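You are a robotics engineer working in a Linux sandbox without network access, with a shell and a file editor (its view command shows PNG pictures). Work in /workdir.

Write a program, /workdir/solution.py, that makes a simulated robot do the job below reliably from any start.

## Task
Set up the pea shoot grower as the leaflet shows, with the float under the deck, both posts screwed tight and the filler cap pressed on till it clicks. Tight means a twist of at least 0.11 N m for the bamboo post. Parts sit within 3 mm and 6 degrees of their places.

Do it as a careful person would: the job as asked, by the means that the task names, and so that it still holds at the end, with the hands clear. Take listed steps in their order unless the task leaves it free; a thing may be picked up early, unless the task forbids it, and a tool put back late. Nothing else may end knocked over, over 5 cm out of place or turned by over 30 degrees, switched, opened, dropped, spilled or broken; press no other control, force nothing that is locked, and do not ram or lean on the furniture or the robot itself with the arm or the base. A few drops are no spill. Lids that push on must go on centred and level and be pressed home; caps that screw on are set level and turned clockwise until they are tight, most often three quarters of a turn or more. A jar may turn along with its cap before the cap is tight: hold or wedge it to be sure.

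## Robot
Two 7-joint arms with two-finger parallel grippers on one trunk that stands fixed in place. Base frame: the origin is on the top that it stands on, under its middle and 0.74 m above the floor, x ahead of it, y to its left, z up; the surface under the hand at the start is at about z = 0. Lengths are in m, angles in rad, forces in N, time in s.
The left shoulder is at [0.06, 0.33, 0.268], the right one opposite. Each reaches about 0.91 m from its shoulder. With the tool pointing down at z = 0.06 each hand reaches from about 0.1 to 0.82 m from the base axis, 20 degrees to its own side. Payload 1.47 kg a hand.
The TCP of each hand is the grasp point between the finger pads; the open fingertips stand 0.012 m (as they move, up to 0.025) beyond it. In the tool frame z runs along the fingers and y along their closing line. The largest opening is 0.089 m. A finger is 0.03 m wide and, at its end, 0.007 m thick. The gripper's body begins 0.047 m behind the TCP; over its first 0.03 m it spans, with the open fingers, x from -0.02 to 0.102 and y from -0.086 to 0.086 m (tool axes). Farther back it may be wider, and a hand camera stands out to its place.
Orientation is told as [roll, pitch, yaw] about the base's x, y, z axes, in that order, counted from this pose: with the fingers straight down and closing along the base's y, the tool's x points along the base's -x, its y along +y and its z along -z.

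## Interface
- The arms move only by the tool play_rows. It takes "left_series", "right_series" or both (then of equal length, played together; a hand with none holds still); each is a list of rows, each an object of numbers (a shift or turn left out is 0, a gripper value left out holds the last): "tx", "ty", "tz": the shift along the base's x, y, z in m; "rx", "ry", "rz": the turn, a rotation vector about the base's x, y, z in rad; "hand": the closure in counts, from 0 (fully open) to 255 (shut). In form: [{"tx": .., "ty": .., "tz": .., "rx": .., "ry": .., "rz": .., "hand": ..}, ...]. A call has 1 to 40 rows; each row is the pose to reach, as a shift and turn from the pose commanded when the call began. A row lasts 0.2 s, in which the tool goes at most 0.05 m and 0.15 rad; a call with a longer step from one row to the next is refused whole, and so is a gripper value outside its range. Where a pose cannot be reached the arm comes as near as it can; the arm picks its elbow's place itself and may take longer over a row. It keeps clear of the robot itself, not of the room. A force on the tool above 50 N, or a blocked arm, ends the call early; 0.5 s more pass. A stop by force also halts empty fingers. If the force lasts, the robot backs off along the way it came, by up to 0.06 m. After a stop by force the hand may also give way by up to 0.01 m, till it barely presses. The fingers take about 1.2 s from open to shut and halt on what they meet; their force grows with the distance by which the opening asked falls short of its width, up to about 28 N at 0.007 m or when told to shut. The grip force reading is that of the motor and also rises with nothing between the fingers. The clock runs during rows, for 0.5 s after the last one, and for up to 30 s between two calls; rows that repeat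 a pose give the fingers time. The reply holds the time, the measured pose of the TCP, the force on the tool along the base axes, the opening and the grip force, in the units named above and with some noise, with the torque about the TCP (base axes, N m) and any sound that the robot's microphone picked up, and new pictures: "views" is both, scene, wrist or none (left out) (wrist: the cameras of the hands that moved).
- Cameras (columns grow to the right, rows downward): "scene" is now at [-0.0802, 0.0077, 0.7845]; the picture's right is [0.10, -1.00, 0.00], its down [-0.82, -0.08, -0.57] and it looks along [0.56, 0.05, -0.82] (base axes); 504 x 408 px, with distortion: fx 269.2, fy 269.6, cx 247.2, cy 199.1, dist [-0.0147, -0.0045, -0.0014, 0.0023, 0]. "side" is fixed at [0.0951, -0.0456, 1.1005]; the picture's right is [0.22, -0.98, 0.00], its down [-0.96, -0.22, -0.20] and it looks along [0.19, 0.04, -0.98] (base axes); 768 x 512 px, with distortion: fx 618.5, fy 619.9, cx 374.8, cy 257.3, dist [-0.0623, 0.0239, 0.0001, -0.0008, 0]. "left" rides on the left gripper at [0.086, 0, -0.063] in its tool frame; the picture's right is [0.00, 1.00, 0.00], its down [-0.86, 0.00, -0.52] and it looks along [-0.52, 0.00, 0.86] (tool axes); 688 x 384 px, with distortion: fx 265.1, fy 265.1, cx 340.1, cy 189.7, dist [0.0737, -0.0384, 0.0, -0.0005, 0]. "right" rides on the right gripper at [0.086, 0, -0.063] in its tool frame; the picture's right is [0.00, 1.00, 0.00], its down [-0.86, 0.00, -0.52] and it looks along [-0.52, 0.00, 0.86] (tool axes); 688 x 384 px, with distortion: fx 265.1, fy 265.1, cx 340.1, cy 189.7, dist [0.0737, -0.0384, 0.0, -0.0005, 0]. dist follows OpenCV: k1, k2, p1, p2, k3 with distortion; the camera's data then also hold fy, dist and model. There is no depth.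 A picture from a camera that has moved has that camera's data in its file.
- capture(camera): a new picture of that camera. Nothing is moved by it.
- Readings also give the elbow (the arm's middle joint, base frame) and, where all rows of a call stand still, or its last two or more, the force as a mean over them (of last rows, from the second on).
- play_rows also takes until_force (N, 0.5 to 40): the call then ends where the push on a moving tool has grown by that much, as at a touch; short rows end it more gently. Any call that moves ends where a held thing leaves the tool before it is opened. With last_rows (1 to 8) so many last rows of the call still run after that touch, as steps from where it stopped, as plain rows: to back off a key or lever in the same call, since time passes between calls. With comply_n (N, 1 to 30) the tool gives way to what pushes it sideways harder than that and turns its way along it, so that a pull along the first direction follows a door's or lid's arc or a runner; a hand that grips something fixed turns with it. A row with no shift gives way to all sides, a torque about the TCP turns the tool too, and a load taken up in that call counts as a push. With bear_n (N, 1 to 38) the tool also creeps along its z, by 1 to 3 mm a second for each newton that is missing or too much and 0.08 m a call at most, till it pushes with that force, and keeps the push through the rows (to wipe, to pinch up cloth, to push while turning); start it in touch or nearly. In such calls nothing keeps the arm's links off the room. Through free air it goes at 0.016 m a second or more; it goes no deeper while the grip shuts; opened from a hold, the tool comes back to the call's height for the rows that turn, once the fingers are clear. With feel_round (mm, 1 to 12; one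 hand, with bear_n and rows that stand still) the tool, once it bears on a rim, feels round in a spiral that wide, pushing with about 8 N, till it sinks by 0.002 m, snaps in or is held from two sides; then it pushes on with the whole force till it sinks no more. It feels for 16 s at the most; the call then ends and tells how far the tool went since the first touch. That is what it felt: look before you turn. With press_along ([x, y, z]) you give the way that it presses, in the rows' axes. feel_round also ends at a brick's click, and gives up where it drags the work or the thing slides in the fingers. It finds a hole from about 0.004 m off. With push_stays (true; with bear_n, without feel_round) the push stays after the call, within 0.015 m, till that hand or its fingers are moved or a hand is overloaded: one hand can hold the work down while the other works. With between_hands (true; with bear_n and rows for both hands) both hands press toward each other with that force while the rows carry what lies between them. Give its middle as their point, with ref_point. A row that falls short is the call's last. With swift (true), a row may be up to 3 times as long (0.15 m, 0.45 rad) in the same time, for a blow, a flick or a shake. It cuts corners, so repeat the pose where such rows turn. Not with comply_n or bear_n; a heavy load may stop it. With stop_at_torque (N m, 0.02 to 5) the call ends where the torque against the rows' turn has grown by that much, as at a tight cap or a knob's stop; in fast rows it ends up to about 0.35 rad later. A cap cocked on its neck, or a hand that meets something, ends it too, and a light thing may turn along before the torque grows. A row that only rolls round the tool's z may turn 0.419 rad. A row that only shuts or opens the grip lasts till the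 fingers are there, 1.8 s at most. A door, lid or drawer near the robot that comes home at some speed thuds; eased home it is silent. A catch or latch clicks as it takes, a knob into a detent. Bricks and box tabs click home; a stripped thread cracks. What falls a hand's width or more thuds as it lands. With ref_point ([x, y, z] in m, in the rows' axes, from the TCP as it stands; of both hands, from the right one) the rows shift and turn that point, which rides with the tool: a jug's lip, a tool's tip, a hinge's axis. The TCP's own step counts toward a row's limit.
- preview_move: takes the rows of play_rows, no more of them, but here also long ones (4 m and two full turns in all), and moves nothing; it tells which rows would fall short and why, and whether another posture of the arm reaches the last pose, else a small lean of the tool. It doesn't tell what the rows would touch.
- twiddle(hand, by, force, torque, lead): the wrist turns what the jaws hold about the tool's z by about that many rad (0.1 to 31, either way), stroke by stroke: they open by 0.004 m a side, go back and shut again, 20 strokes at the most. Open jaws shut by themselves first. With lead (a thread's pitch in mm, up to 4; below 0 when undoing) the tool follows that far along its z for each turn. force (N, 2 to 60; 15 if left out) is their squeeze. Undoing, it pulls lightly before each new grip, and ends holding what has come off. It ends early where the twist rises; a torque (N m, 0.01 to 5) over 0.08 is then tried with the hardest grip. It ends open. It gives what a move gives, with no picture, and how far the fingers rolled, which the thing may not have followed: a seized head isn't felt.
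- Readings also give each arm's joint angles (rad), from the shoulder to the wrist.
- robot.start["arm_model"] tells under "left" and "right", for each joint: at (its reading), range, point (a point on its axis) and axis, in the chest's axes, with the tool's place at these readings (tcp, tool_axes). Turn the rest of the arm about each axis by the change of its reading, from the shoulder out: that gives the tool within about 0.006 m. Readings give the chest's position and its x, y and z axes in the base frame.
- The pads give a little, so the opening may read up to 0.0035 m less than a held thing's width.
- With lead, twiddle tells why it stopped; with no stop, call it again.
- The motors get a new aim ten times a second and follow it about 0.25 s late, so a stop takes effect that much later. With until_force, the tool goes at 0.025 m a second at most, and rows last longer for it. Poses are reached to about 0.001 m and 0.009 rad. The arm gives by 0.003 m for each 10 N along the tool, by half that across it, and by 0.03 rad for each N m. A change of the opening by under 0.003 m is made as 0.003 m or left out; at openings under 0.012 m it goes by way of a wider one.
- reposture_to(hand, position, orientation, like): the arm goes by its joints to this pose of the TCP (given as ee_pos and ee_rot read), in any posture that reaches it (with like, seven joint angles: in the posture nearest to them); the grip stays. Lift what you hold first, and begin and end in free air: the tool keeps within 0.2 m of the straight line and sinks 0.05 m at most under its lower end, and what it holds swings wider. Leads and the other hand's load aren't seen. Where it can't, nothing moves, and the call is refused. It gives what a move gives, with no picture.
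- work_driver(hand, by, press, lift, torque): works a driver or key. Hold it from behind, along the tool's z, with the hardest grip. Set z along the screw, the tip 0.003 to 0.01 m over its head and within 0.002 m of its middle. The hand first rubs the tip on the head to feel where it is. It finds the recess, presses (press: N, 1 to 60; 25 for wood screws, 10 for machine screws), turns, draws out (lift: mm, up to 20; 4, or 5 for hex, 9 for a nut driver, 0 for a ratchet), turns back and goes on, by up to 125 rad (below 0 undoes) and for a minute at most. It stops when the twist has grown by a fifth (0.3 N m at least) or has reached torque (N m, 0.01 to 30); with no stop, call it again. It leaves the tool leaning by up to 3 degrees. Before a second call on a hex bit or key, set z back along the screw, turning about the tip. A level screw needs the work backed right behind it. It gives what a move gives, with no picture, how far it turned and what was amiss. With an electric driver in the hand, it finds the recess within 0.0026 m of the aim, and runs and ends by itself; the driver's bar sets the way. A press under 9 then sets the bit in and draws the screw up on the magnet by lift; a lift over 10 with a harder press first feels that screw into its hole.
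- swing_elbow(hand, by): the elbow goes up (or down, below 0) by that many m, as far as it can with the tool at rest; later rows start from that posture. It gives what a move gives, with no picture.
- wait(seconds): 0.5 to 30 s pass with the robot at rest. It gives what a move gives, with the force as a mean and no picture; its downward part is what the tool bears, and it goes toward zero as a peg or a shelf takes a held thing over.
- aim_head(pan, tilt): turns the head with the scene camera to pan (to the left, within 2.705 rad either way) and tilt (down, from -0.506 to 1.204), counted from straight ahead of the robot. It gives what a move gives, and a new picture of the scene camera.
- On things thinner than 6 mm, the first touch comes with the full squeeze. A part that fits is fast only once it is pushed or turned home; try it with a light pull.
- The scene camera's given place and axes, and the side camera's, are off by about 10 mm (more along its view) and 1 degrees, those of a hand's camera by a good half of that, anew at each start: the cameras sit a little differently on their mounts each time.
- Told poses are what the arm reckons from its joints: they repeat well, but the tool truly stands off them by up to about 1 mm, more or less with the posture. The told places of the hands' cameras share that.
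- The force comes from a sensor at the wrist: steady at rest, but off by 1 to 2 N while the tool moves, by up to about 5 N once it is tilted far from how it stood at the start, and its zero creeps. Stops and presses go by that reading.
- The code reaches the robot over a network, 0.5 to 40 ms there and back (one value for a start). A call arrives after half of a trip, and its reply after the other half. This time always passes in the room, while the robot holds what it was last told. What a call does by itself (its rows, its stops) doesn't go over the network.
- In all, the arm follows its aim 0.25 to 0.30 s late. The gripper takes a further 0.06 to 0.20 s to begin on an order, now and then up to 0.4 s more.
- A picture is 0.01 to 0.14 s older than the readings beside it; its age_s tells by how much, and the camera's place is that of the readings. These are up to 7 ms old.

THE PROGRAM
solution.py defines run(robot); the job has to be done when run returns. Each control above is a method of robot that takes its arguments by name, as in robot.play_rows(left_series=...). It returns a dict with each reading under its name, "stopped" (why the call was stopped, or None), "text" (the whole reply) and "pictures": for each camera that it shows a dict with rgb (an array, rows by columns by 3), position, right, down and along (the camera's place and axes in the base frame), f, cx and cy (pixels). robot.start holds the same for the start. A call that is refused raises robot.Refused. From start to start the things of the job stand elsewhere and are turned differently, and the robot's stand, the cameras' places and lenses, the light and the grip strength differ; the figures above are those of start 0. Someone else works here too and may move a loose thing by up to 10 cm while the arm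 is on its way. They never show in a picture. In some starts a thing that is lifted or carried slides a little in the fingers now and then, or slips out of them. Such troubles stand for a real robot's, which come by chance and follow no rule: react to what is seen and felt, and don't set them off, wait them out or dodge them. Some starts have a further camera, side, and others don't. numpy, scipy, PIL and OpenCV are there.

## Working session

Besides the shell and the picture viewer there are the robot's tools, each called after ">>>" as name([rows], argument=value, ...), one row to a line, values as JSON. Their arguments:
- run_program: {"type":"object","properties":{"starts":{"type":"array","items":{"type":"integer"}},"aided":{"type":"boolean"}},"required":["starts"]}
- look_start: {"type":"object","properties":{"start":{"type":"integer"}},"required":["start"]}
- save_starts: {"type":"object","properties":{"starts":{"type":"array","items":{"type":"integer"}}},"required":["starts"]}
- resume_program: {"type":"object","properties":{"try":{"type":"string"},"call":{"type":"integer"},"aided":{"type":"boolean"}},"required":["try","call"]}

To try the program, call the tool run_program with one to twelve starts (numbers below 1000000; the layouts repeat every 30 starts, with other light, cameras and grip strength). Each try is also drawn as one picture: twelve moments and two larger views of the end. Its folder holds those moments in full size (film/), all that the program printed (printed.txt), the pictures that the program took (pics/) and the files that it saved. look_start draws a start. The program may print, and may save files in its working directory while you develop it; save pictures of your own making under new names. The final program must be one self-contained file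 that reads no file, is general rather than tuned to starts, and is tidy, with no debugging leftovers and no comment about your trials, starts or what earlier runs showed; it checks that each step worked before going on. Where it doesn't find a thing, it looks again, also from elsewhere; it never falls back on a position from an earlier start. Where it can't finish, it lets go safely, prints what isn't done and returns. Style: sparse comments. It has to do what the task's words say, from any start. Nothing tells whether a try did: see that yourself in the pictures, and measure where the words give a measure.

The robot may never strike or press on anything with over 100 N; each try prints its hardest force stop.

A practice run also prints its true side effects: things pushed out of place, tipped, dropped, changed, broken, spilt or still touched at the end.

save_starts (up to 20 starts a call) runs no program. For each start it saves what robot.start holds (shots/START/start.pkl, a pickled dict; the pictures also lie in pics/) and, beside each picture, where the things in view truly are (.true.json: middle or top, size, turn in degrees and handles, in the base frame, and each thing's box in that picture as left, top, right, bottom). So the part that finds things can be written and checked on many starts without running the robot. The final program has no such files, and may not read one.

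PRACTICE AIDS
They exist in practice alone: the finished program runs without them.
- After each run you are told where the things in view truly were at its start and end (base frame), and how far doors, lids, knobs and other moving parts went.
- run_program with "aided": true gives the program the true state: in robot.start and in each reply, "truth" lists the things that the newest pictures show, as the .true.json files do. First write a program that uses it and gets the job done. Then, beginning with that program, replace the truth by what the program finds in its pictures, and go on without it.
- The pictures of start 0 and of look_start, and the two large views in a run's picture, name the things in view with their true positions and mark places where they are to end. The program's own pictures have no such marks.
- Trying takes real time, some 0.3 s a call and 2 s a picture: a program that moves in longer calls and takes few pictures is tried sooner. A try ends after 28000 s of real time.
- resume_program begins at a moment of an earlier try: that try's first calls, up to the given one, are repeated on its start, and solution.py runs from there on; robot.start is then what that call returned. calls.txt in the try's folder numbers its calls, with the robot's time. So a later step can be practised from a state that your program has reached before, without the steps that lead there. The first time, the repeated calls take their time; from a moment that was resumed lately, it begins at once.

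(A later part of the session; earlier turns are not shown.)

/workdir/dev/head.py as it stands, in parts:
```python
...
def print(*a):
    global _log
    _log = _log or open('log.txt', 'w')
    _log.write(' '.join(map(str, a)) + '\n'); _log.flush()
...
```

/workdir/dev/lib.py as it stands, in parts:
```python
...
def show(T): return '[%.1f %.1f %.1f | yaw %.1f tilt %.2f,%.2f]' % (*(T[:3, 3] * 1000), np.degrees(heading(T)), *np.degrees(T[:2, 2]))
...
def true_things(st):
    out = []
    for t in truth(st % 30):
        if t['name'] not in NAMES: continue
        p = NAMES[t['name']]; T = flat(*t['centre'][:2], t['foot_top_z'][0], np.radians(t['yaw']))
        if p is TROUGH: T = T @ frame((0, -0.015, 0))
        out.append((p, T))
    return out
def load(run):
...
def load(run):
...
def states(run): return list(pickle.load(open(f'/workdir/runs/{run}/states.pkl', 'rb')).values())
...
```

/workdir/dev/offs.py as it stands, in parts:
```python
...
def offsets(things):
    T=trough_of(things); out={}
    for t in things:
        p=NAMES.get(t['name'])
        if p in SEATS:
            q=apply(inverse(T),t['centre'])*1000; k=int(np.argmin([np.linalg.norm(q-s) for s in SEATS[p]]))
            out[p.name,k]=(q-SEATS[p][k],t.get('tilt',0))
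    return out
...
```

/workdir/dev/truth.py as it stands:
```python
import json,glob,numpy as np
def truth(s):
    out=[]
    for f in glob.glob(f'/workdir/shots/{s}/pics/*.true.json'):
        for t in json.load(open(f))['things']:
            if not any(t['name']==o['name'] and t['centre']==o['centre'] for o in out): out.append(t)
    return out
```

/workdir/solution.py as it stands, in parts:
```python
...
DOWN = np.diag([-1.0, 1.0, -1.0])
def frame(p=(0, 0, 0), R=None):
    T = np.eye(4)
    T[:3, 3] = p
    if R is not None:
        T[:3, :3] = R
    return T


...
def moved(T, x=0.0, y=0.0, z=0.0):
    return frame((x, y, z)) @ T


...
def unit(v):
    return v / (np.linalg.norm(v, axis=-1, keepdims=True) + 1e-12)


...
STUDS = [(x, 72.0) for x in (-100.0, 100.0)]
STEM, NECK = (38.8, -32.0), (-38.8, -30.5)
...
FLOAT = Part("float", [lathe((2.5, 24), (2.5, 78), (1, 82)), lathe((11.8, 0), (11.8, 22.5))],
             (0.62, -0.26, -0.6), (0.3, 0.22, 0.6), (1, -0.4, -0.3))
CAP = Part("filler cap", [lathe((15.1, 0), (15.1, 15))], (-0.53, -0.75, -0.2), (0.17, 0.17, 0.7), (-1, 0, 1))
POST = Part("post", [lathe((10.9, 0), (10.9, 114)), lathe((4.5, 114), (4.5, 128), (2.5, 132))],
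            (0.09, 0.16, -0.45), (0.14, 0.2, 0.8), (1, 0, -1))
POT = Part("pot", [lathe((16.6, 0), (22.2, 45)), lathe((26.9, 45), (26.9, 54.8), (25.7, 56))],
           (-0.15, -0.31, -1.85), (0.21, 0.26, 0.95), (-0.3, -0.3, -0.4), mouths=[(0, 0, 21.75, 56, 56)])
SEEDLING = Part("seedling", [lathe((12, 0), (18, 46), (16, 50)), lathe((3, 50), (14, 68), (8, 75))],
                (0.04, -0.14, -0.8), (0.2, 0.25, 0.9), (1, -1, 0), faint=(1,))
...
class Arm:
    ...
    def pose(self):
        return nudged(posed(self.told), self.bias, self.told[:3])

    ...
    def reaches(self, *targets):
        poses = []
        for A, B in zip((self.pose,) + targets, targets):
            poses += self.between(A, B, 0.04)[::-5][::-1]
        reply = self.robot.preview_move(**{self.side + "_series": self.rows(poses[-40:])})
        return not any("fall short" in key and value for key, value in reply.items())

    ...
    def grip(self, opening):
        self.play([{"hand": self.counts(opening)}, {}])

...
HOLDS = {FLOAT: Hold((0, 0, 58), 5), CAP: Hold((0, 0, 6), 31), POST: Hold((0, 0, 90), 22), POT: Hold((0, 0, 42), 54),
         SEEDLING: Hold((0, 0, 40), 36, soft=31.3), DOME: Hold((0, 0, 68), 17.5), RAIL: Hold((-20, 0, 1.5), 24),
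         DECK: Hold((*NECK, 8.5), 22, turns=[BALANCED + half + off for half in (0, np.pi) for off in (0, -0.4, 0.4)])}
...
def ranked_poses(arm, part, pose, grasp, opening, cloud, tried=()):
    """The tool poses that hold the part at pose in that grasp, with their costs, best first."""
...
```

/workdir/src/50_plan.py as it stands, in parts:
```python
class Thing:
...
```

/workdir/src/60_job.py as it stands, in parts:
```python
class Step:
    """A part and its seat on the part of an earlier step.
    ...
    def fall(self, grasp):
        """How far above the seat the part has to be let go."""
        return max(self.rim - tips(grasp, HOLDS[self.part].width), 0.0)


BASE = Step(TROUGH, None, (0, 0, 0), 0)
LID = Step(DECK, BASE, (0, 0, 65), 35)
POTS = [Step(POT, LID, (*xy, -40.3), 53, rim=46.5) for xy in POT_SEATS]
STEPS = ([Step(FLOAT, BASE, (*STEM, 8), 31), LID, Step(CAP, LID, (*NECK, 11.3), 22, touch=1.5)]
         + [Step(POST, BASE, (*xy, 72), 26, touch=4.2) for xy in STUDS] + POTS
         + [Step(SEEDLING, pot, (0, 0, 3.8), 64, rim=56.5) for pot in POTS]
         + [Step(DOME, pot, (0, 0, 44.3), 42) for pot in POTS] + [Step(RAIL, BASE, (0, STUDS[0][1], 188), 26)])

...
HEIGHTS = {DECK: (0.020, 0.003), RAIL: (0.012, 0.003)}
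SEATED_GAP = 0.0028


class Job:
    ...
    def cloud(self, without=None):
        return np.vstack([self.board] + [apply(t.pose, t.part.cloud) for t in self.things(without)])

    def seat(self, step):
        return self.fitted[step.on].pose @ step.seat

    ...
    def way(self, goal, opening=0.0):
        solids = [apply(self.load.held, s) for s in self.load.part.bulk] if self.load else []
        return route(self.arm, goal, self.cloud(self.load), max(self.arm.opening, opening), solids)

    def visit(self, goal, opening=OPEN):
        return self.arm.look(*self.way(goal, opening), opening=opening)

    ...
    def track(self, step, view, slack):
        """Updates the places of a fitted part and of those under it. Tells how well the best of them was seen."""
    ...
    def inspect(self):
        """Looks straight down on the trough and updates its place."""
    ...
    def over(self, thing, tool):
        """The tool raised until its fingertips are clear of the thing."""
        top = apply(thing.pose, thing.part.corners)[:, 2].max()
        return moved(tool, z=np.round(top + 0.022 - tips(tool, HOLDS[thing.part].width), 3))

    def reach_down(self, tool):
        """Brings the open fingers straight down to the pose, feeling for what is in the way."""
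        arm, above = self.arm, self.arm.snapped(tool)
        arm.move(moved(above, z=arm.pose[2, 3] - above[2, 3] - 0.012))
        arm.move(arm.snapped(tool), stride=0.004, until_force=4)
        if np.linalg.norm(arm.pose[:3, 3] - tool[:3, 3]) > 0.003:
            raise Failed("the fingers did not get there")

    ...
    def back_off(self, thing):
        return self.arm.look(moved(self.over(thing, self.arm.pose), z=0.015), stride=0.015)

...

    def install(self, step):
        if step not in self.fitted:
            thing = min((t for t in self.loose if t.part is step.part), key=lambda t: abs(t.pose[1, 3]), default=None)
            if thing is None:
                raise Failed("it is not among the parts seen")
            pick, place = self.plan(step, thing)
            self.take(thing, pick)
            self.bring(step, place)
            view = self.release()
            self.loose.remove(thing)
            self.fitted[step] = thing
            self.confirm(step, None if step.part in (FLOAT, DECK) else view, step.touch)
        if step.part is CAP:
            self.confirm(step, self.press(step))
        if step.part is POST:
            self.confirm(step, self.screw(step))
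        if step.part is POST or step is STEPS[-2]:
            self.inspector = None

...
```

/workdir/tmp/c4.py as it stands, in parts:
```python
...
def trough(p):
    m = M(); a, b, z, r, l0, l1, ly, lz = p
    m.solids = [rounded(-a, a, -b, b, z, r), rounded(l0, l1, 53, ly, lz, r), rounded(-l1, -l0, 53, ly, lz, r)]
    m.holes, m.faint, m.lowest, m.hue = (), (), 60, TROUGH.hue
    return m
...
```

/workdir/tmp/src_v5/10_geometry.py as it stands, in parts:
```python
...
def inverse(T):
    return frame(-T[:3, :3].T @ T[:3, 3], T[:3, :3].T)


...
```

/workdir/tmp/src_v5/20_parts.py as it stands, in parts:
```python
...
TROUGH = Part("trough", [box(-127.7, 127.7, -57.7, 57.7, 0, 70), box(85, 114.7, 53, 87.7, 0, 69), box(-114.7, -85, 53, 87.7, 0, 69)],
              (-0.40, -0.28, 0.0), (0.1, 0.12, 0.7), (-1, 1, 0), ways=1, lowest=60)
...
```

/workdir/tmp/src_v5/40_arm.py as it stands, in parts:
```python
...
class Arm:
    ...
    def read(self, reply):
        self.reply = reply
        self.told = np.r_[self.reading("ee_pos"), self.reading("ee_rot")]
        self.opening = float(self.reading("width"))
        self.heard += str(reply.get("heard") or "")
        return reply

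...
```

View /workdir/start0/pics/000_side.png

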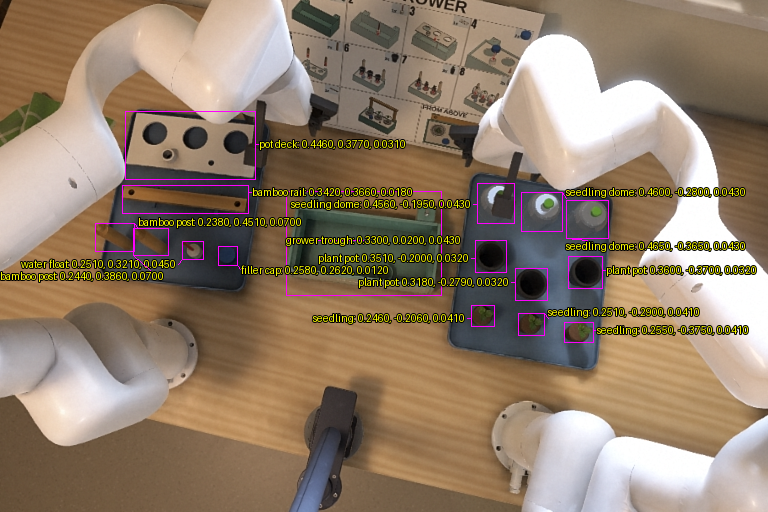

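```bash
cd /workdir && cat dev/offs.py; grep -n '#D' src/*.py | cut -c1-200; cat > tmp/ms.py <<'E'
import sys; sys.argv=sys.argv[:1]
exec(open('/workdir/dev/offs.py').read().split("if __name__")[0])
for l in open('/workdir/tmp/d32.txt').read().strip().splitlines():
    v=np.array(l.split(),float); th=[dict(name='grower trough',centre=np.r_[v[1:3],43]/1000,yaw=v[3])]
    names=[('pot deck',75)]+[('plant pot',53),('seedling',66),('seedling dome',108)]*3+[('bamboo post',138)]*2
    th+=[dict(name=n,centre=np.r_[p,z]/1000) for (n,z),p in zip(names,v[4:].reshape(-1,2))]
    o=offsets(th)
    S=states('032_start%d'%v[0]); st=[s for s in S if len(s['fitted'])==12][0]; F=dict(st['fitted'])
    Ti=inverse(F[-1])
    out=[]
    for k in range(3):
        m=((Ti@F[8+k])[:2,3]-STEPS[8+k].home[:2,3])*1000; p=((Ti@F[5+k])[:2,3]-STEPS[5+k].home[:2,3])*1000
        out.append('seed %s true %s pot %s true %s'%(m.round(1),o[('seedling',k)][0][:2].round(1),p.round(1),o[('pot',k)][0][:2].round(1)))
    print(int(v[0]),'\n    '.join(out))
E
python3 tmp/ms.py
```

```text
"""Final offsets from the printed truth (works for unaided runs too)."""
exec(open('/workdir/dev/lib.py').read())
import re, os
SEATS={FLOAT:[(*STEM,49)],DECK:[(0,0,75)],CAP:[(*NECK,84)],POST:[(*s,138) for s in STUDS],POT:[(*s,53) for s in POT_SEATS],SEEDLING:[(*s,66) for s in POT_SEATS],DOME:[(*s,108) for s in POT_SEATS],RAIL:[(0,STUDS[0][1],193)]}
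def trough_of(things):
    tr=[t for t in things if t['name']=='grower trough'][0]
    posts=[t for t in things if t['name']=='bamboo post' and t['centre'][2]>0.13]
    def res(x):
        T=flat(x[0],x[1],0,x[2])
        r=[(apply(T,(0,0.015,0))[:2]-tr['centre'][:2])/0.00029, [wrap(x[2]-np.radians(tr['yaw']))/np.radians(0.29)]]
        for t in posts:
            r.append(min((apply(T,np.r_[s,0]/1000)[:2]-t['centre'][:2] for s in STUDS),key=np.linalg.norm)/0.00029)
        return np.concatenate(r)
    T=flat(*tr['centre'][:2],0,np.radians(tr['yaw']))@frame((0,-0.015,0))
    x=least_squares(res,np.r_[T[:2,3],heading(T)],x_scale=[.001,.001,.01]).x
    return flat(x[0],x[1],0,x[2])
def offsets(things):
    T=trough_of(things); out={}
    for t in things:
        p=NAMES.get(t['name'])
        if p in SEATS:
            q=apply(inverse(T),t['centre'])*1000; k=int(np.argmin([np.linalg.norm(q-s) for s in SEATS[p]]))
            out[p.name,k]=(q-SEATS[p][k],t.get('tilt',0))
    return out
def end_truth(run):
    S=pickle.load(open(f'/workdir/runs/{run}/shots.pkl','rb'))
    out=[]
    for s in S[::-1][:6]:
        for t in s[3].get('truth') or []:
            if t['name'] in NAMES and not any(o['name']==t['name'] and np.linalg.norm(np.subtract(o['centre'],t['centre']))<0.05 for o in out): out.append(t)
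    return out
if __name__=='__main__':
    import collections; A=collections.defaultdict(list)
    for run in sys.argv[1:]:
        o=offsets(end_truth(run))
        print(run[-8:],' '.join('%s(%.1f,%.1f%s%s)%s'%(n[:2],d[0],d[1],',z%.0f'%d[2] if abs(d[2])>.5 else '',' t%d'%t if t else '','!!'*int(np.linalg.norm(d)>2.5)) for (n,k),(d,t) in sorted(o.items()) if n not in('post',)))
        for (n,k),(d,t) in o.items():
            A[n].append(d[:2])
            par={'seedling':('pot',k),'dome':('pot',k),'pot':('deck',0),'filler cap':('deck',0)}.get(n)
            if par in o: A[n+' vs parent'].append((d-o[par][0])[:2])
    for n,v in A.items():
        v=np.array(v); r=np.linalg.norm(v,axis=1); print('%-22s'%n,len(v),'mean',v.mean(0),'sd',v.std(0),'rms %.2f max %.1f'%(np.sqrt((r**2).mean()),r.max()))
src/32_search.py:76:            print('    cand', part.name, show(T), 'share %.2f colour %.2f' % (share, colour))  #D
src/40_arm.py:114:        if 'every row' not in reply['text']: print('  preview', reply['text'][:300])  #D
src/40_arm.py:135:        keep_view(self, picture)  #D
src/60_job.py:91:            print('MOUNT', arm.side, arm.mount * 1000, doubt * 1000, len(marks))  #D
src/60_job.py:116:        print('  level', show(T), 'share %.2f' % share)  #D
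src/60_job.py:131:        print('  loose', *['\n    %s %s' % (t.part.name, show(t.pose)) for t in self.loose if t.part in kit])  #D
src/60_job.py:153:        print('  track', thing.part.name, show(inverse(self.seat(step)) @ T if step.on else T), 'share %.2f' % share, 'moved %.1f' % (gap(T, thing.pose) * 1000))  #D
src/60_job.py:192:                print('  plan %.2f' % cost, arm.side, show(A @ frame(R=DOWN)), show(B @ frame(R=DOWN)))  #D
src/60_job.py:219:        print('  close look', show(T), 'share %.2f colour %.2f moved %.1f' % (share, colour_score(part, T, [view]), gap(T, thing.pose) * 1000))  #D
src/60_job.py:244:        print('  in hand', ((apply(pose @ inverse(T), pivot) - pivot) @ axes * 1000).round(1), np.degrees(turn_between(T, pose) @ axes).round(1), 'share %.2f' % share)  #D
src/60_job.py:266:            print('  lowered to', show(inverse(seat) @ arm.pose @ self.load.held))  #D
src/60_job.py:276:        if pose is not None: print('  highest %.1f' % ((apply(pose, slab[slab[:, 2] == 0])[:, 2].max() - seat[2, 3]) * 1000))  #D
src/60_job.py:375:        print('  CHECK flat', show(inverse(seat) @ T), 'share %.2f colour %.2f' % (share, colour_score(thing.look, T, [self.uncovered(view, step)])))  #D
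src/60_job.py:453:                builtins.print(f"t{self.arm.reply['t']:.0f} {step.part.name}: {trouble}"[:70])  #D
src/60_job.py:462:            print('==', todo[0].part.name)  #D
src/60_job.py:463:            dump(job)  #D
src/60_job.py:466:        job.inspect()  #D
src/60_job.py:469:        say(f"Stopped: {trouble}. Not done: {len(todo)}")  #D
121 seed [-1.1  1.8] true [0.4 0.6] pot [1.7 2.3] true [-0.1  1.9]
    seed [2.5 1.8] true [-1.  -0.3] pot [3.2 2.2] true [-0.6  0.6]
    seed [ 0.9 -0.5] true [-0.6  0.2] pot [ 1.2 -0.4] true [ 0.3 -0.2]
123 seed [ 1.5 -0.3] true [ 0.1 -0.2] pot [ 1.6 -0.4] true [ 0.1 -0.2]
    seed [-1.2  1.3] true [0.9 0.5] pot [1.  1.1] true [ 0.1 -0.7]
    seed [-1.1 -1.5] true [-1.1 -0.4] pot [ 0.4 -1.7] true [ 0.8 -0. ]
124 seed [ 0.9 -0.6] true [0.4 0.6] pot [ 0.5 -1.6] true [ 0.4 -0.4]
    seed [ 2.1 -2. ] true [-0.8 -0.2] pot [ 0.2 -0.6] true [ 0.2 -0.1]
    seed [ 2.8 -0.8] true [ 3.  -0.6] pot [ 1.7 -1.4] true [ 2.  -0.7]
125 seed [0.7 0.9] true [1.6 2.1] pot [0.8 0.3] true [0.9 1.4]
    seed [ 0.7 -0.3] true [2.6 2.1] pot [0.1 1.7] true [0.5 1.3]
    seed [0.7 2.5] true [1.5 4.1] pot [0.2 1.2] true [1.5 1.3]
126 seed [1.4 2.1] true [-2.2  1.9] pot [2.7 1.4] true [-0.5  0.4]
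    seed [2.4 1.7] true [0.2 0.8] pot [2.6 1.8] true [0.2 0.8]
    seed [ 3.4 -0.5] true [-0.1  0.8] pot [2.3 1.2] true [ 0.3 -0.1]
129 seed [-1.2 -1.7] true [-4.1 -0.6] pot [ 0.1 -2.4] true [-2.1 -0.8]
    seed [ 0.2 -1.5] true [-1.8 -0.1] pot [ 0.2 -2.3] true [-2.  -1.1]
    seed [ 2.5 -0. ] true [2.5 1.1] pot [ 1.1 -0.5] true [0.4 0.4]
130 seed [-1.8  0.2] true [ 0.1 -0.2] pot [0.2 0.4] true [-0.9  0.1]
    seed [-0.2 -0.3] true [-1.4 -1.3] pot [0.4 0.5] true [-1.2 -0.4]
    seed [ 2.2 -0.2] true [2.  0.2] pot [ 1.1 -0.9] true [ 0.8 -0.4]
131 seed [-3.  -2.5] true [-3.4 -1.6] pot [-1.6 -2.5] true [-1.4 -1.8]
    seed [-0.8  0.6] true [ 0.8 -0. ] pot [-1.4  0.4] true [ 0.8 -0. ]
    seed [ 0.5 -1.3] true [-0.   1.1] pot [ 0.3 -2.5] true [-0.3 -0.9]
132 seed [-0.1 -0.4] true [-0.6  0.3] pot [-0.  -0.3] true [-0.6  0.3]
    seed [-1.6  0.8] true [-0.4  0.1] pot [0.7 0.3] true [-0.4  0.1]
    seed [-0.4  2.1] true [-0.8  2.2] pot [0.9 1. ] true [0.2 1.9]
144 seed [-0.4 -0.8] true [-0.6  0.4] pot [-0.3 -0.7] true [-0.6  0.4]
    seed [ 1.1 -0.4] true [ 2.  -0.5] pot [ 0.1 -0.5] true [-0.1  0.2]
    seed [-1.5  0.3] true [-0.8  0.8] pot [-0.9 -0.3] true [-0.8  0.8]
158 seed [-1.7  0.7] true [-1.8  1.8] pot [-1.1 -0.1] true [-1.8  1.8]
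    seed [-1.9 -0.2] true [-2.2  1.2] pot [-0.6 -0.8] true [-0.8  0.9]
    seed [-0.4 -0.3] true [0.2 0. ] pot [-0.4 -0.6] true [-0.4  0.9]
```

```bash
cd /workdir && cp -r src tmp/src_v6 && cp solution.py tmp/final_v6.py && python3 - <<'E'
import re
p='src/60_job.py'; s=open(p).read()
s=s.replace('''STEPS = ([Step(FLOAT, BASE, (*STEM, 8), 31), LID, Step(CAP, LID, (*NECK, 11.3), 22, touch=1.5)]
         + [Step(POST, BASE, (*xy, 72), 26, touch=4.2) for xy in STUDS] + POTS
         + [Step(SEEDLING, pot, (0, 0, 3.8), 64, rim=56.5) for pot in POTS]
''','''SEEDLINGS = [Step(SEEDLING, pot, (0, 0, 3.8), 64, rim=56.5) for pot in POTS]
STEPS = ([Step(FLOAT, BASE, (*STEM, 8), 31), LID, Step(CAP, LID, (*NECK, 11.3), 22, touch=1.5)]
         + [Step(POST, BASE, (*xy, 72), 26, touch=4.2) for xy in STUDS] + POTS + SEEDLINGS
''')
s=s.replace('''    def install(self, step):
''','''    def stray(self, step):
        """How far a fitted part is from its place on the trough."""
        return (self.fitted[step].pose - self.fitted[BASE].pose @ step.home)[:2, 3]

    def nudge(self, step, by):
        """Pushes a seated pot sideways by closing the fingers loosely round the place where it should be."""
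        arm, pot, hold, ranked = self.arm, self.fitted[step.on], HOLDS[POT], []
        by = by + unit(by) * 0.0008
        for lean in (0, 0.15, -0.15, 0.3, -0.3):
            grasp = hold.grasp(0, lean)
            for cost, T in ranked_poses(arm, POT, moved(pot.pose, *by, step.on.fall(grasp)), grasp, hold.wide, self.cloud(pot)):
                ranked.append((cost + 2 * abs(lean) + 4 * abs(unit(by) @ T[[1, 0], 1] * [1, -1]).sum(), T))
        for _, tool in sorted(ranked, key=lambda r: r[0])[:6]:
            above, before = self.over(self.fitted[step], tool), pot.pose
            if arm.reaches(*self.way(above), tool):
                print('  NUDGE', (by * 1000).round(1), show(tool @ frame(R=DOWN)), 'cost %.1f along %.2f' % (_, unit(by) @ tool[:2, 1]))  #D
                self.track(step.on, self.visit(above, hold.wide), 0.002)
                self.reach_down(moved(tool, *(pot.pose - before)[:2, 3]))
                arm.grip(hold.width + 0.0015)
                arm.grip(hold.wide)
                self.back_off(self.fitted[step])
                return

    def true_up(self):
        """A seedling may land off its pot's middle; the pot's play is used to bring it nearer to its place."""
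        for _ in range(4):
            view = self.inspect()
            for step in SEEDLINGS:
                self.track(step, view, 0.002)
            step = max(SEEDLINGS, key=lambda s: np.linalg.norm(self.stray(s)))
            print('STRAY', len(_shots) - 1, *np.concatenate([self.stray(s) @ self.fitted[BASE].pose[:2, :2] * 1000 for s in SEEDLINGS + POTS + [LID]]).round(1))  #D
            if np.linalg.norm(self.stray(step)) < STRAY:
                return
            self.nudge(step, -(self.stray(step) + self.stray(step.on)) / 2)

    def install(self, step):
''')
s=s.replace('''ranked.append((cost + 2 * abs(lean) + 4 * abs(unit(by) @ T[[1, 0], 1] * [1, -1]).sum(), T))''','''ranked.append((cost + 2 * abs(lean) + 4 * abs(np.linalg.det([unit(by), T[:2, 1]])), T))''')
s=s.replace('''        if step.part is POST or step is STEPS[-2]:
''','''        if step is SEEDLINGS[-1]:
            self.true_up()
        if step.part is POST or step is STEPS[-2]:
''')
s=s.replace("SEATED_GAP = 0.0028\n","SEATED_GAP = 0.0028\nSTRAY = 0.0015\n")
open(p,'w').write(s)
E
diff tmp/src_v6/60_job.py src/60_job.py | head -80; python3 dev/build.py; cat tmp/dry.py | head -40
```

```text
21a22
> SEEDLINGS = [Step(SEEDLING, pot, (0, 0, 3.8), 64, rim=56.5) for pot in POTS]
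23,24c24
<          + [Step(POST, BASE, (*xy, 72), 26, touch=4.2) for xy in STUDS] + POTS
<          + [Step(SEEDLING, pot, (0, 0, 3.8), 64, rim=56.5) for pot in POTS]
---
>          + [Step(POST, BASE, (*xy, 72), 26, touch=4.2) for xy in STUDS] + POTS + SEEDLINGS
35a36
> STRAY = 0.0015
384a386,420
>     def stray(self, step):
>         """How far a fitted part is from its place on the trough."""
>         return (self.fitted[step].pose - self.fitted[BASE].pose @ step.home)[:2, 3]
> 
>     def nudge(self, step, by):
>         """Pushes a seated pot sideways by closing the fingers loosely round the place where it should be."""
>         arm, pot, hold, ranked = self.arm, self.fitted[step.on], HOLDS[POT], []
>         by = by + unit(by) * 0.0008
>         for lean in (0, 0.15, -0.15, 0.3, -0.3):
>             grasp = hold.grasp(0, lean)
>             for cost, T in ranked_poses(arm, POT, moved(pot.pose, *by, step.on.fall(grasp)), grasp, hold.wide, self.cloud(pot)):
>                 ranked.append((cost + 2 * abs(lean) + 4 * abs(np.linalg.det([unit(by), T[:2, 1]])), T))
>         for _, tool in sorted(ranked, key=lambda r: r[0])[:6]:
>             above, before = self.over(self.fitted[step], tool), pot.pose
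>             if arm.reaches(*self.way(above), tool):
>                 print('  NUDGE', (by * 1000).round(1), show(tool @ frame(R=DOWN)), 'cost %.1f along %.2f' % (_, unit(by) @ tool[:2, 1]))  #D
>                 self.track(step.on, self.visit(above, hold.wide), 0.002)
>                 self.reach_down(moved(tool, *(pot.pose - before)[:2, 3]))
>                 arm.grip(hold.width + 0.0015)
>                 arm.grip(hold.wide)
>                 self.back_off(self.fitted[step])
>                 return
> 
>     def true_up(self):
>         """A seedling may land off its pot's middle; the pot's play is used to bring it nearer to its place."""
>         for _ in range(4):
>             view = self.inspect()
>             for step in SEEDLINGS:
>                 self.track(step, view, 0.002)
>             step = max(SEEDLINGS, key=lambda s: np.linalg.norm(self.stray(s)))
>             print('STRAY', len(_shots) - 1, *np.concatenate([self.stray(s) @ self.fitted[BASE].pose[:2, :2] * 1000 for s in SEEDLINGS + POTS + [LID]]).round(1))  #D
>             if np.linalg.norm(self.stray(step)) < STRAY:
>                 return
>             self.nudge(step, -(self.stray(step) + self.stray(step.on)) / 2)
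> 
400a437,438
>         if step is SEEDLINGS[-1]:
>             self.true_up()
exec(open('/workdir/dev/lib.py').read())
import builtins
class R:
    Refused = KeyError
    def __init__(s): s.start = pickle.load(open('/workdir/shots/0/start.pkl', 'rb'))
Arm.reaches = lambda s, *a: True
Job.use = lambda s, a: setattr(s, "arm", a)
Job.inspect = lambda s: None
for st in eval(sys.argv[1]):
    j = Job(R()); tt = true_things(st)
    j.fitted[BASE] = Thing(TROUGH, [T for p, T in tt if p is TROUGH][0]); j.loose = [Thing(p, T) for p, T in tt if p is not TROUGH]
    out = []; t0 = time.time()
    for step in STEPS:
        th = min((t for t in j.loose if t.part is step.part), key=lambda t: abs(t.pose[1, 3]), default=None)
        if th is None: out.append('none'); j.fitted[step] = Thing(step.part, j.seat(step)); continue
        try:
            A, B = j.plan(step, th); out.append('%s%+.2f' % (j.arm.side[0], np.arcsin(-A[2, 0] * -1)))
        except Failed: out.append('FAIL')
        j.loose.remove(th); th.pose = j.seat(step); j.fitted[step] = th
        if step.part is POST: out[-1] += '(%.2f)' % np.linalg.norm(th.pose[:2, 3] - j.arms[0].shoulder)
    print(st, ' '.join(out), '%.0fs' % (time.time() - t0))
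```

```bash
cd /workdir && cat > tmp/dry2.py <<'E'
exec(open('/workdir/dev/lib.py').read())
class R:
    Refused = KeyError
    def __init__(s): s.start = pickle.load(open('/workdir/shots/0/start.pkl', 'rb'))
for st in range(0,30):
    j = Job(R()); tt = true_things(st)
    j.fitted[BASE] = Thing(TROUGH, [T for p, T in tt if p is TROUGH][0])
    for step in STEPS[:11]: j.fitted[step] = Thing(step.part, j.seat(step))
    out=[]
    for step in SEEDLINGS:
        arm,pot,hold=j.arms[1],j.fitted[step.on],HOLDS[POT]
        al=[]
        R_=[]
        for lean in (0, 0.15, -0.15, 0.3, -0.3):
            grasp = hold.grasp(0, lean)
            R_+=[(c+2*abs(lean),T) for c,T in ranked_poses(arm, POT, moved(pot.pose, 0,0, step.on.fall(grasp)), grasp, hold.wide, j.cloud(pot))]
        for a in np.radians([0,45,90,135]):
            d=j.fitted[BASE].pose[:2,:2]@[np.cos(a),np.sin(a)]
            r=sorted([(c+4*abs(np.linalg.det([d,T[:2,1]])),abs(d@T[:2,1])) for c,T in R_])
            al.append('%.1f/%.2f'%r[0] if r else 'none')
        out.append(' '.join(al))
    print(st,' | '.join(out))
E
python3 tmp/dry2.py
```

```text
0 1.7/1.00 2.5/0.97 2.8/0.97 3.6/1.00 | 0.0/1.00 2.9/0.71 0.4/1.00 0.4/1.00 | 1.7/0.97 2.6/1.00 2.7/1.00 1.0/1.00
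1 1.7/1.00 1.0/1.00 2.7/1.00 3.9/1.00 | 0.0/1.00 1.9/1.00 0.4/1.00 1.4/1.00 | 1.7/1.00 2.3/1.00 2.8/0.97 2.0/1.00
2 1.7/1.00 1.0/1.00 2.9/0.97 3.6/1.00 | 0.0/1.00 1.9/1.00 0.4/1.00 0.3/1.00 | 1.7/1.00 2.3/1.00 2.7/1.00 1.0/1.00
3 2.2/0.97 1.1/1.00 2.7/1.00 3.9/1.00 | 0.0/1.00 1.9/1.00 0.4/1.00 1.4/0.97 | 2.1/1.00 2.3/1.00 2.8/1.00 2.5/0.97
4 1.7/1.00 2.4/0.97 2.8/0.97 3.6/1.00 | 0.0/1.00 2.9/0.71 0.4/1.00 0.3/1.00 | 1.7/1.00 2.6/1.00 2.7/1.00 1.0/1.00
5 4.3/0.97 1.7/1.00 2.7/1.00 3.6/1.00 | 0.0/1.00 2.3/1.00 0.4/1.00 0.4/1.00 | 3.2/0.97 2.3/1.00 2.7/1.00 1.3/1.00
6 2.7/0.97 1.1/1.00 2.7/1.00 3.9/1.00 | 0.0/1.00 1.9/1.00 0.4/1.00 1.1/1.00 | 2.5/1.00 2.3/1.00 2.8/1.00 2.1/1.00
7 2.5/0.97 1.1/1.00 2.7/1.00 3.9/1.00 | 0.0/1.00 1.9/1.00 0.4/1.00 1.3/1.00 | 2.2/1.00 2.3/1.00 2.8/1.00 2.5/0.97
8 1.7/1.00 1.0/1.00 2.7/1.00 3.6/1.00 | 0.0/1.00 1.9/1.00 0.4/1.00 0.3/1.00 | 1.7/1.00 2.3/1.00 2.7/1.00 1.0/1.00
9 1.7/1.00 1.0/1.00 2.7/1.00 3.6/1.00 | 0.0/1.00 1.8/1.00 0.4/1.00 0.4/1.00 | 1.7/1.00 2.2/1.00 2.8/0.97 1.0/1.00
10 1.7/1.00 1.0/1.00 2.7/1.00 3.9/1.00 | 0.0/1.00 1.9/1.00 0.4/1.00 1.4/1.00 | 1.7/1.00 2.3/1.00 2.8/0.97 2.4/0.97
11 1.7/1.00 2.5/0.97 2.8/0.97 3.6/1.00 | 0.0/1.00 2.9/0.71 0.4/1.00 0.4/1.00 | 1.7/0.97 2.6/1.00 2.7/1.00 1.0/1.00
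12 1.7/1.00 1.0/1.00 2.7/1.00 3.9/1.00 | 0.0/1.00 1.9/1.00 0.4/1.00 1.4/1.00 | 1.7/1.00 2.3/1.00 2.8/0.97 2.2/1.00
13 2.3/0.97 1.1/1.00 2.7/1.00 3.9/1.00 | 0.0/1.00 1.9/1.00 0.4/1.00 1.4/1.00 | 2.3/1.00 2.3/1.00 2.8/1.00 2.5/0.97
14 1.7/1.00 1.0/1.00 2.7/1.00 3.6/1.00 | 0.0/1.00 1.9/1.00 0.4/1.00 0.3/1.00 | 1.7/1.00 2.3/1.00 2.8/1.00 1.0/1.00
15 1.7/1.00 1.1/1.00 2.8/0.97 3.6/1.00 | 0.0/1.00 1.9/1.00 0.4/1.00 0.3/1.00 | 1.7/1.00 2.3/1.00 2.7/1.00 1.0/1.00
16 1.7/1.00 1.0/1.00 2.8/0.97 3.5/1.00 | 0.0/1.00 1.9/1.00 0.4/1.00 0.3/1.00 | 1.7/1.00 2.3/1.00 2.7/1.00 1.0/1.00
17 1.7/1.00 1.0/1.00 2.8/0.97 3.5/1.00 | 0.0/1.00 1.9/1.00 0.4/1.00 0.3/1.00 | 1.7/1.00 2.3/1.00 2.7/1.00 1.0/1.00
18 1.7/1.00 1.0/1.00 2.9/0.97 3.6/1.00 | 0.0/1.00 1.9/1.00 0.4/1.00 0.3/1.00 | 1.7/1.00 2.3/1.00 2.7/1.00 1.0/1.00
19 2.4/0.97 1.1/1.00 2.7/1.00 3.9/1.00 | 0.0/1.00 1.9/1.00 0.4/1.00 1.3/1.00 | 2.4/1.00 2.3/1.00 2.8/1.00 2.5/0.97
20 1.7/1.00 1.6/1.00 2.8/0.97 3.6/1.00 | 0.0/1.00 2.6/1.00 0.4/1.00 0.3/1.00 | 1.7/1.00 2.6/1.00 2.7/1.00 1.0/1.00
21 1.7/1.00 1.0/1.00 2.9/0.97 3.6/1.00 | 0.0/1.00 1.9/1.00 0.4/1.00 0.3/1.00 | 1.7/1.00 2.3/1.00 2.7/1.00 1.0/1.00
22 1.7/1.00 1.0/1.00 2.9/0.97 3.6/1.00 | 0.0/1.00 1.9/1.00 0.4/1.00 0.3/1.00 | 1.7/1.00 2.3/1.00 2.7/1.00 1.0/1.00
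23 1.7/1.00 1.0/1.00 2.9/0.97 3.6/1.00 | 0.0/1.00 1.9/1.00 0.4/1.00 0.3/1.00 | 1.7/1.00 2.3/1.00 2.7/1.00 1.0/1.00
24 1.7/1.00 1.0/1.00 2.7/1.00 3.6/1.00 | 0.0/1.00 1.9/1.00 0.4/1.00 0.3/1.00 | 1.7/1.00 2.3/1.00 2.7/1.00 1.0/1.00
25 1.7/1.00 2.5/0.97 2.8/0.97 3.6/1.00 | 0.0/1.00 2.9/0.71 0.4/1.00 0.4/1.00 | 1.7/0.97 2.6/1.00 2.7/1.00 1.0/1.00
26 1.7/0.97 1.0/1.00 2.7/1.00 4.2/0.50 | 0.0/1.00 1.9/1.00 0.4/1.00 1.4/1.00 | 1.7/1.00 2.3/1.00 2.8/0.97 2.5/0.97
27 1.7/0.97 1.0/1.00 2.7/1.00 3.9/1.00 | 0.0/1.00 1.9/1.00 0.4/1.00 1.4/1.00 | 1.7/1.00 2.3/1.00 2.8/0.97 2.5/0.97
28 1.7/1.00 1.0/1.00 2.7/1.00 3.6/1.00 | 0.0/1.00 1.9/1.00 0.4/1.00 0.3/1.00 | 1.7/1.00 2.3/1.00 2.7/1.00 1.0/1.00
29 1.7/1.00 1.1/1.00 2.8/0.97 3.6/1.00 | 0.0/1.00 1.9/1.00 0.4/1.00 0.3/1.00 | 1.7/1.00 2.3/1.00 2.7/1.00 1.0/1.00
```

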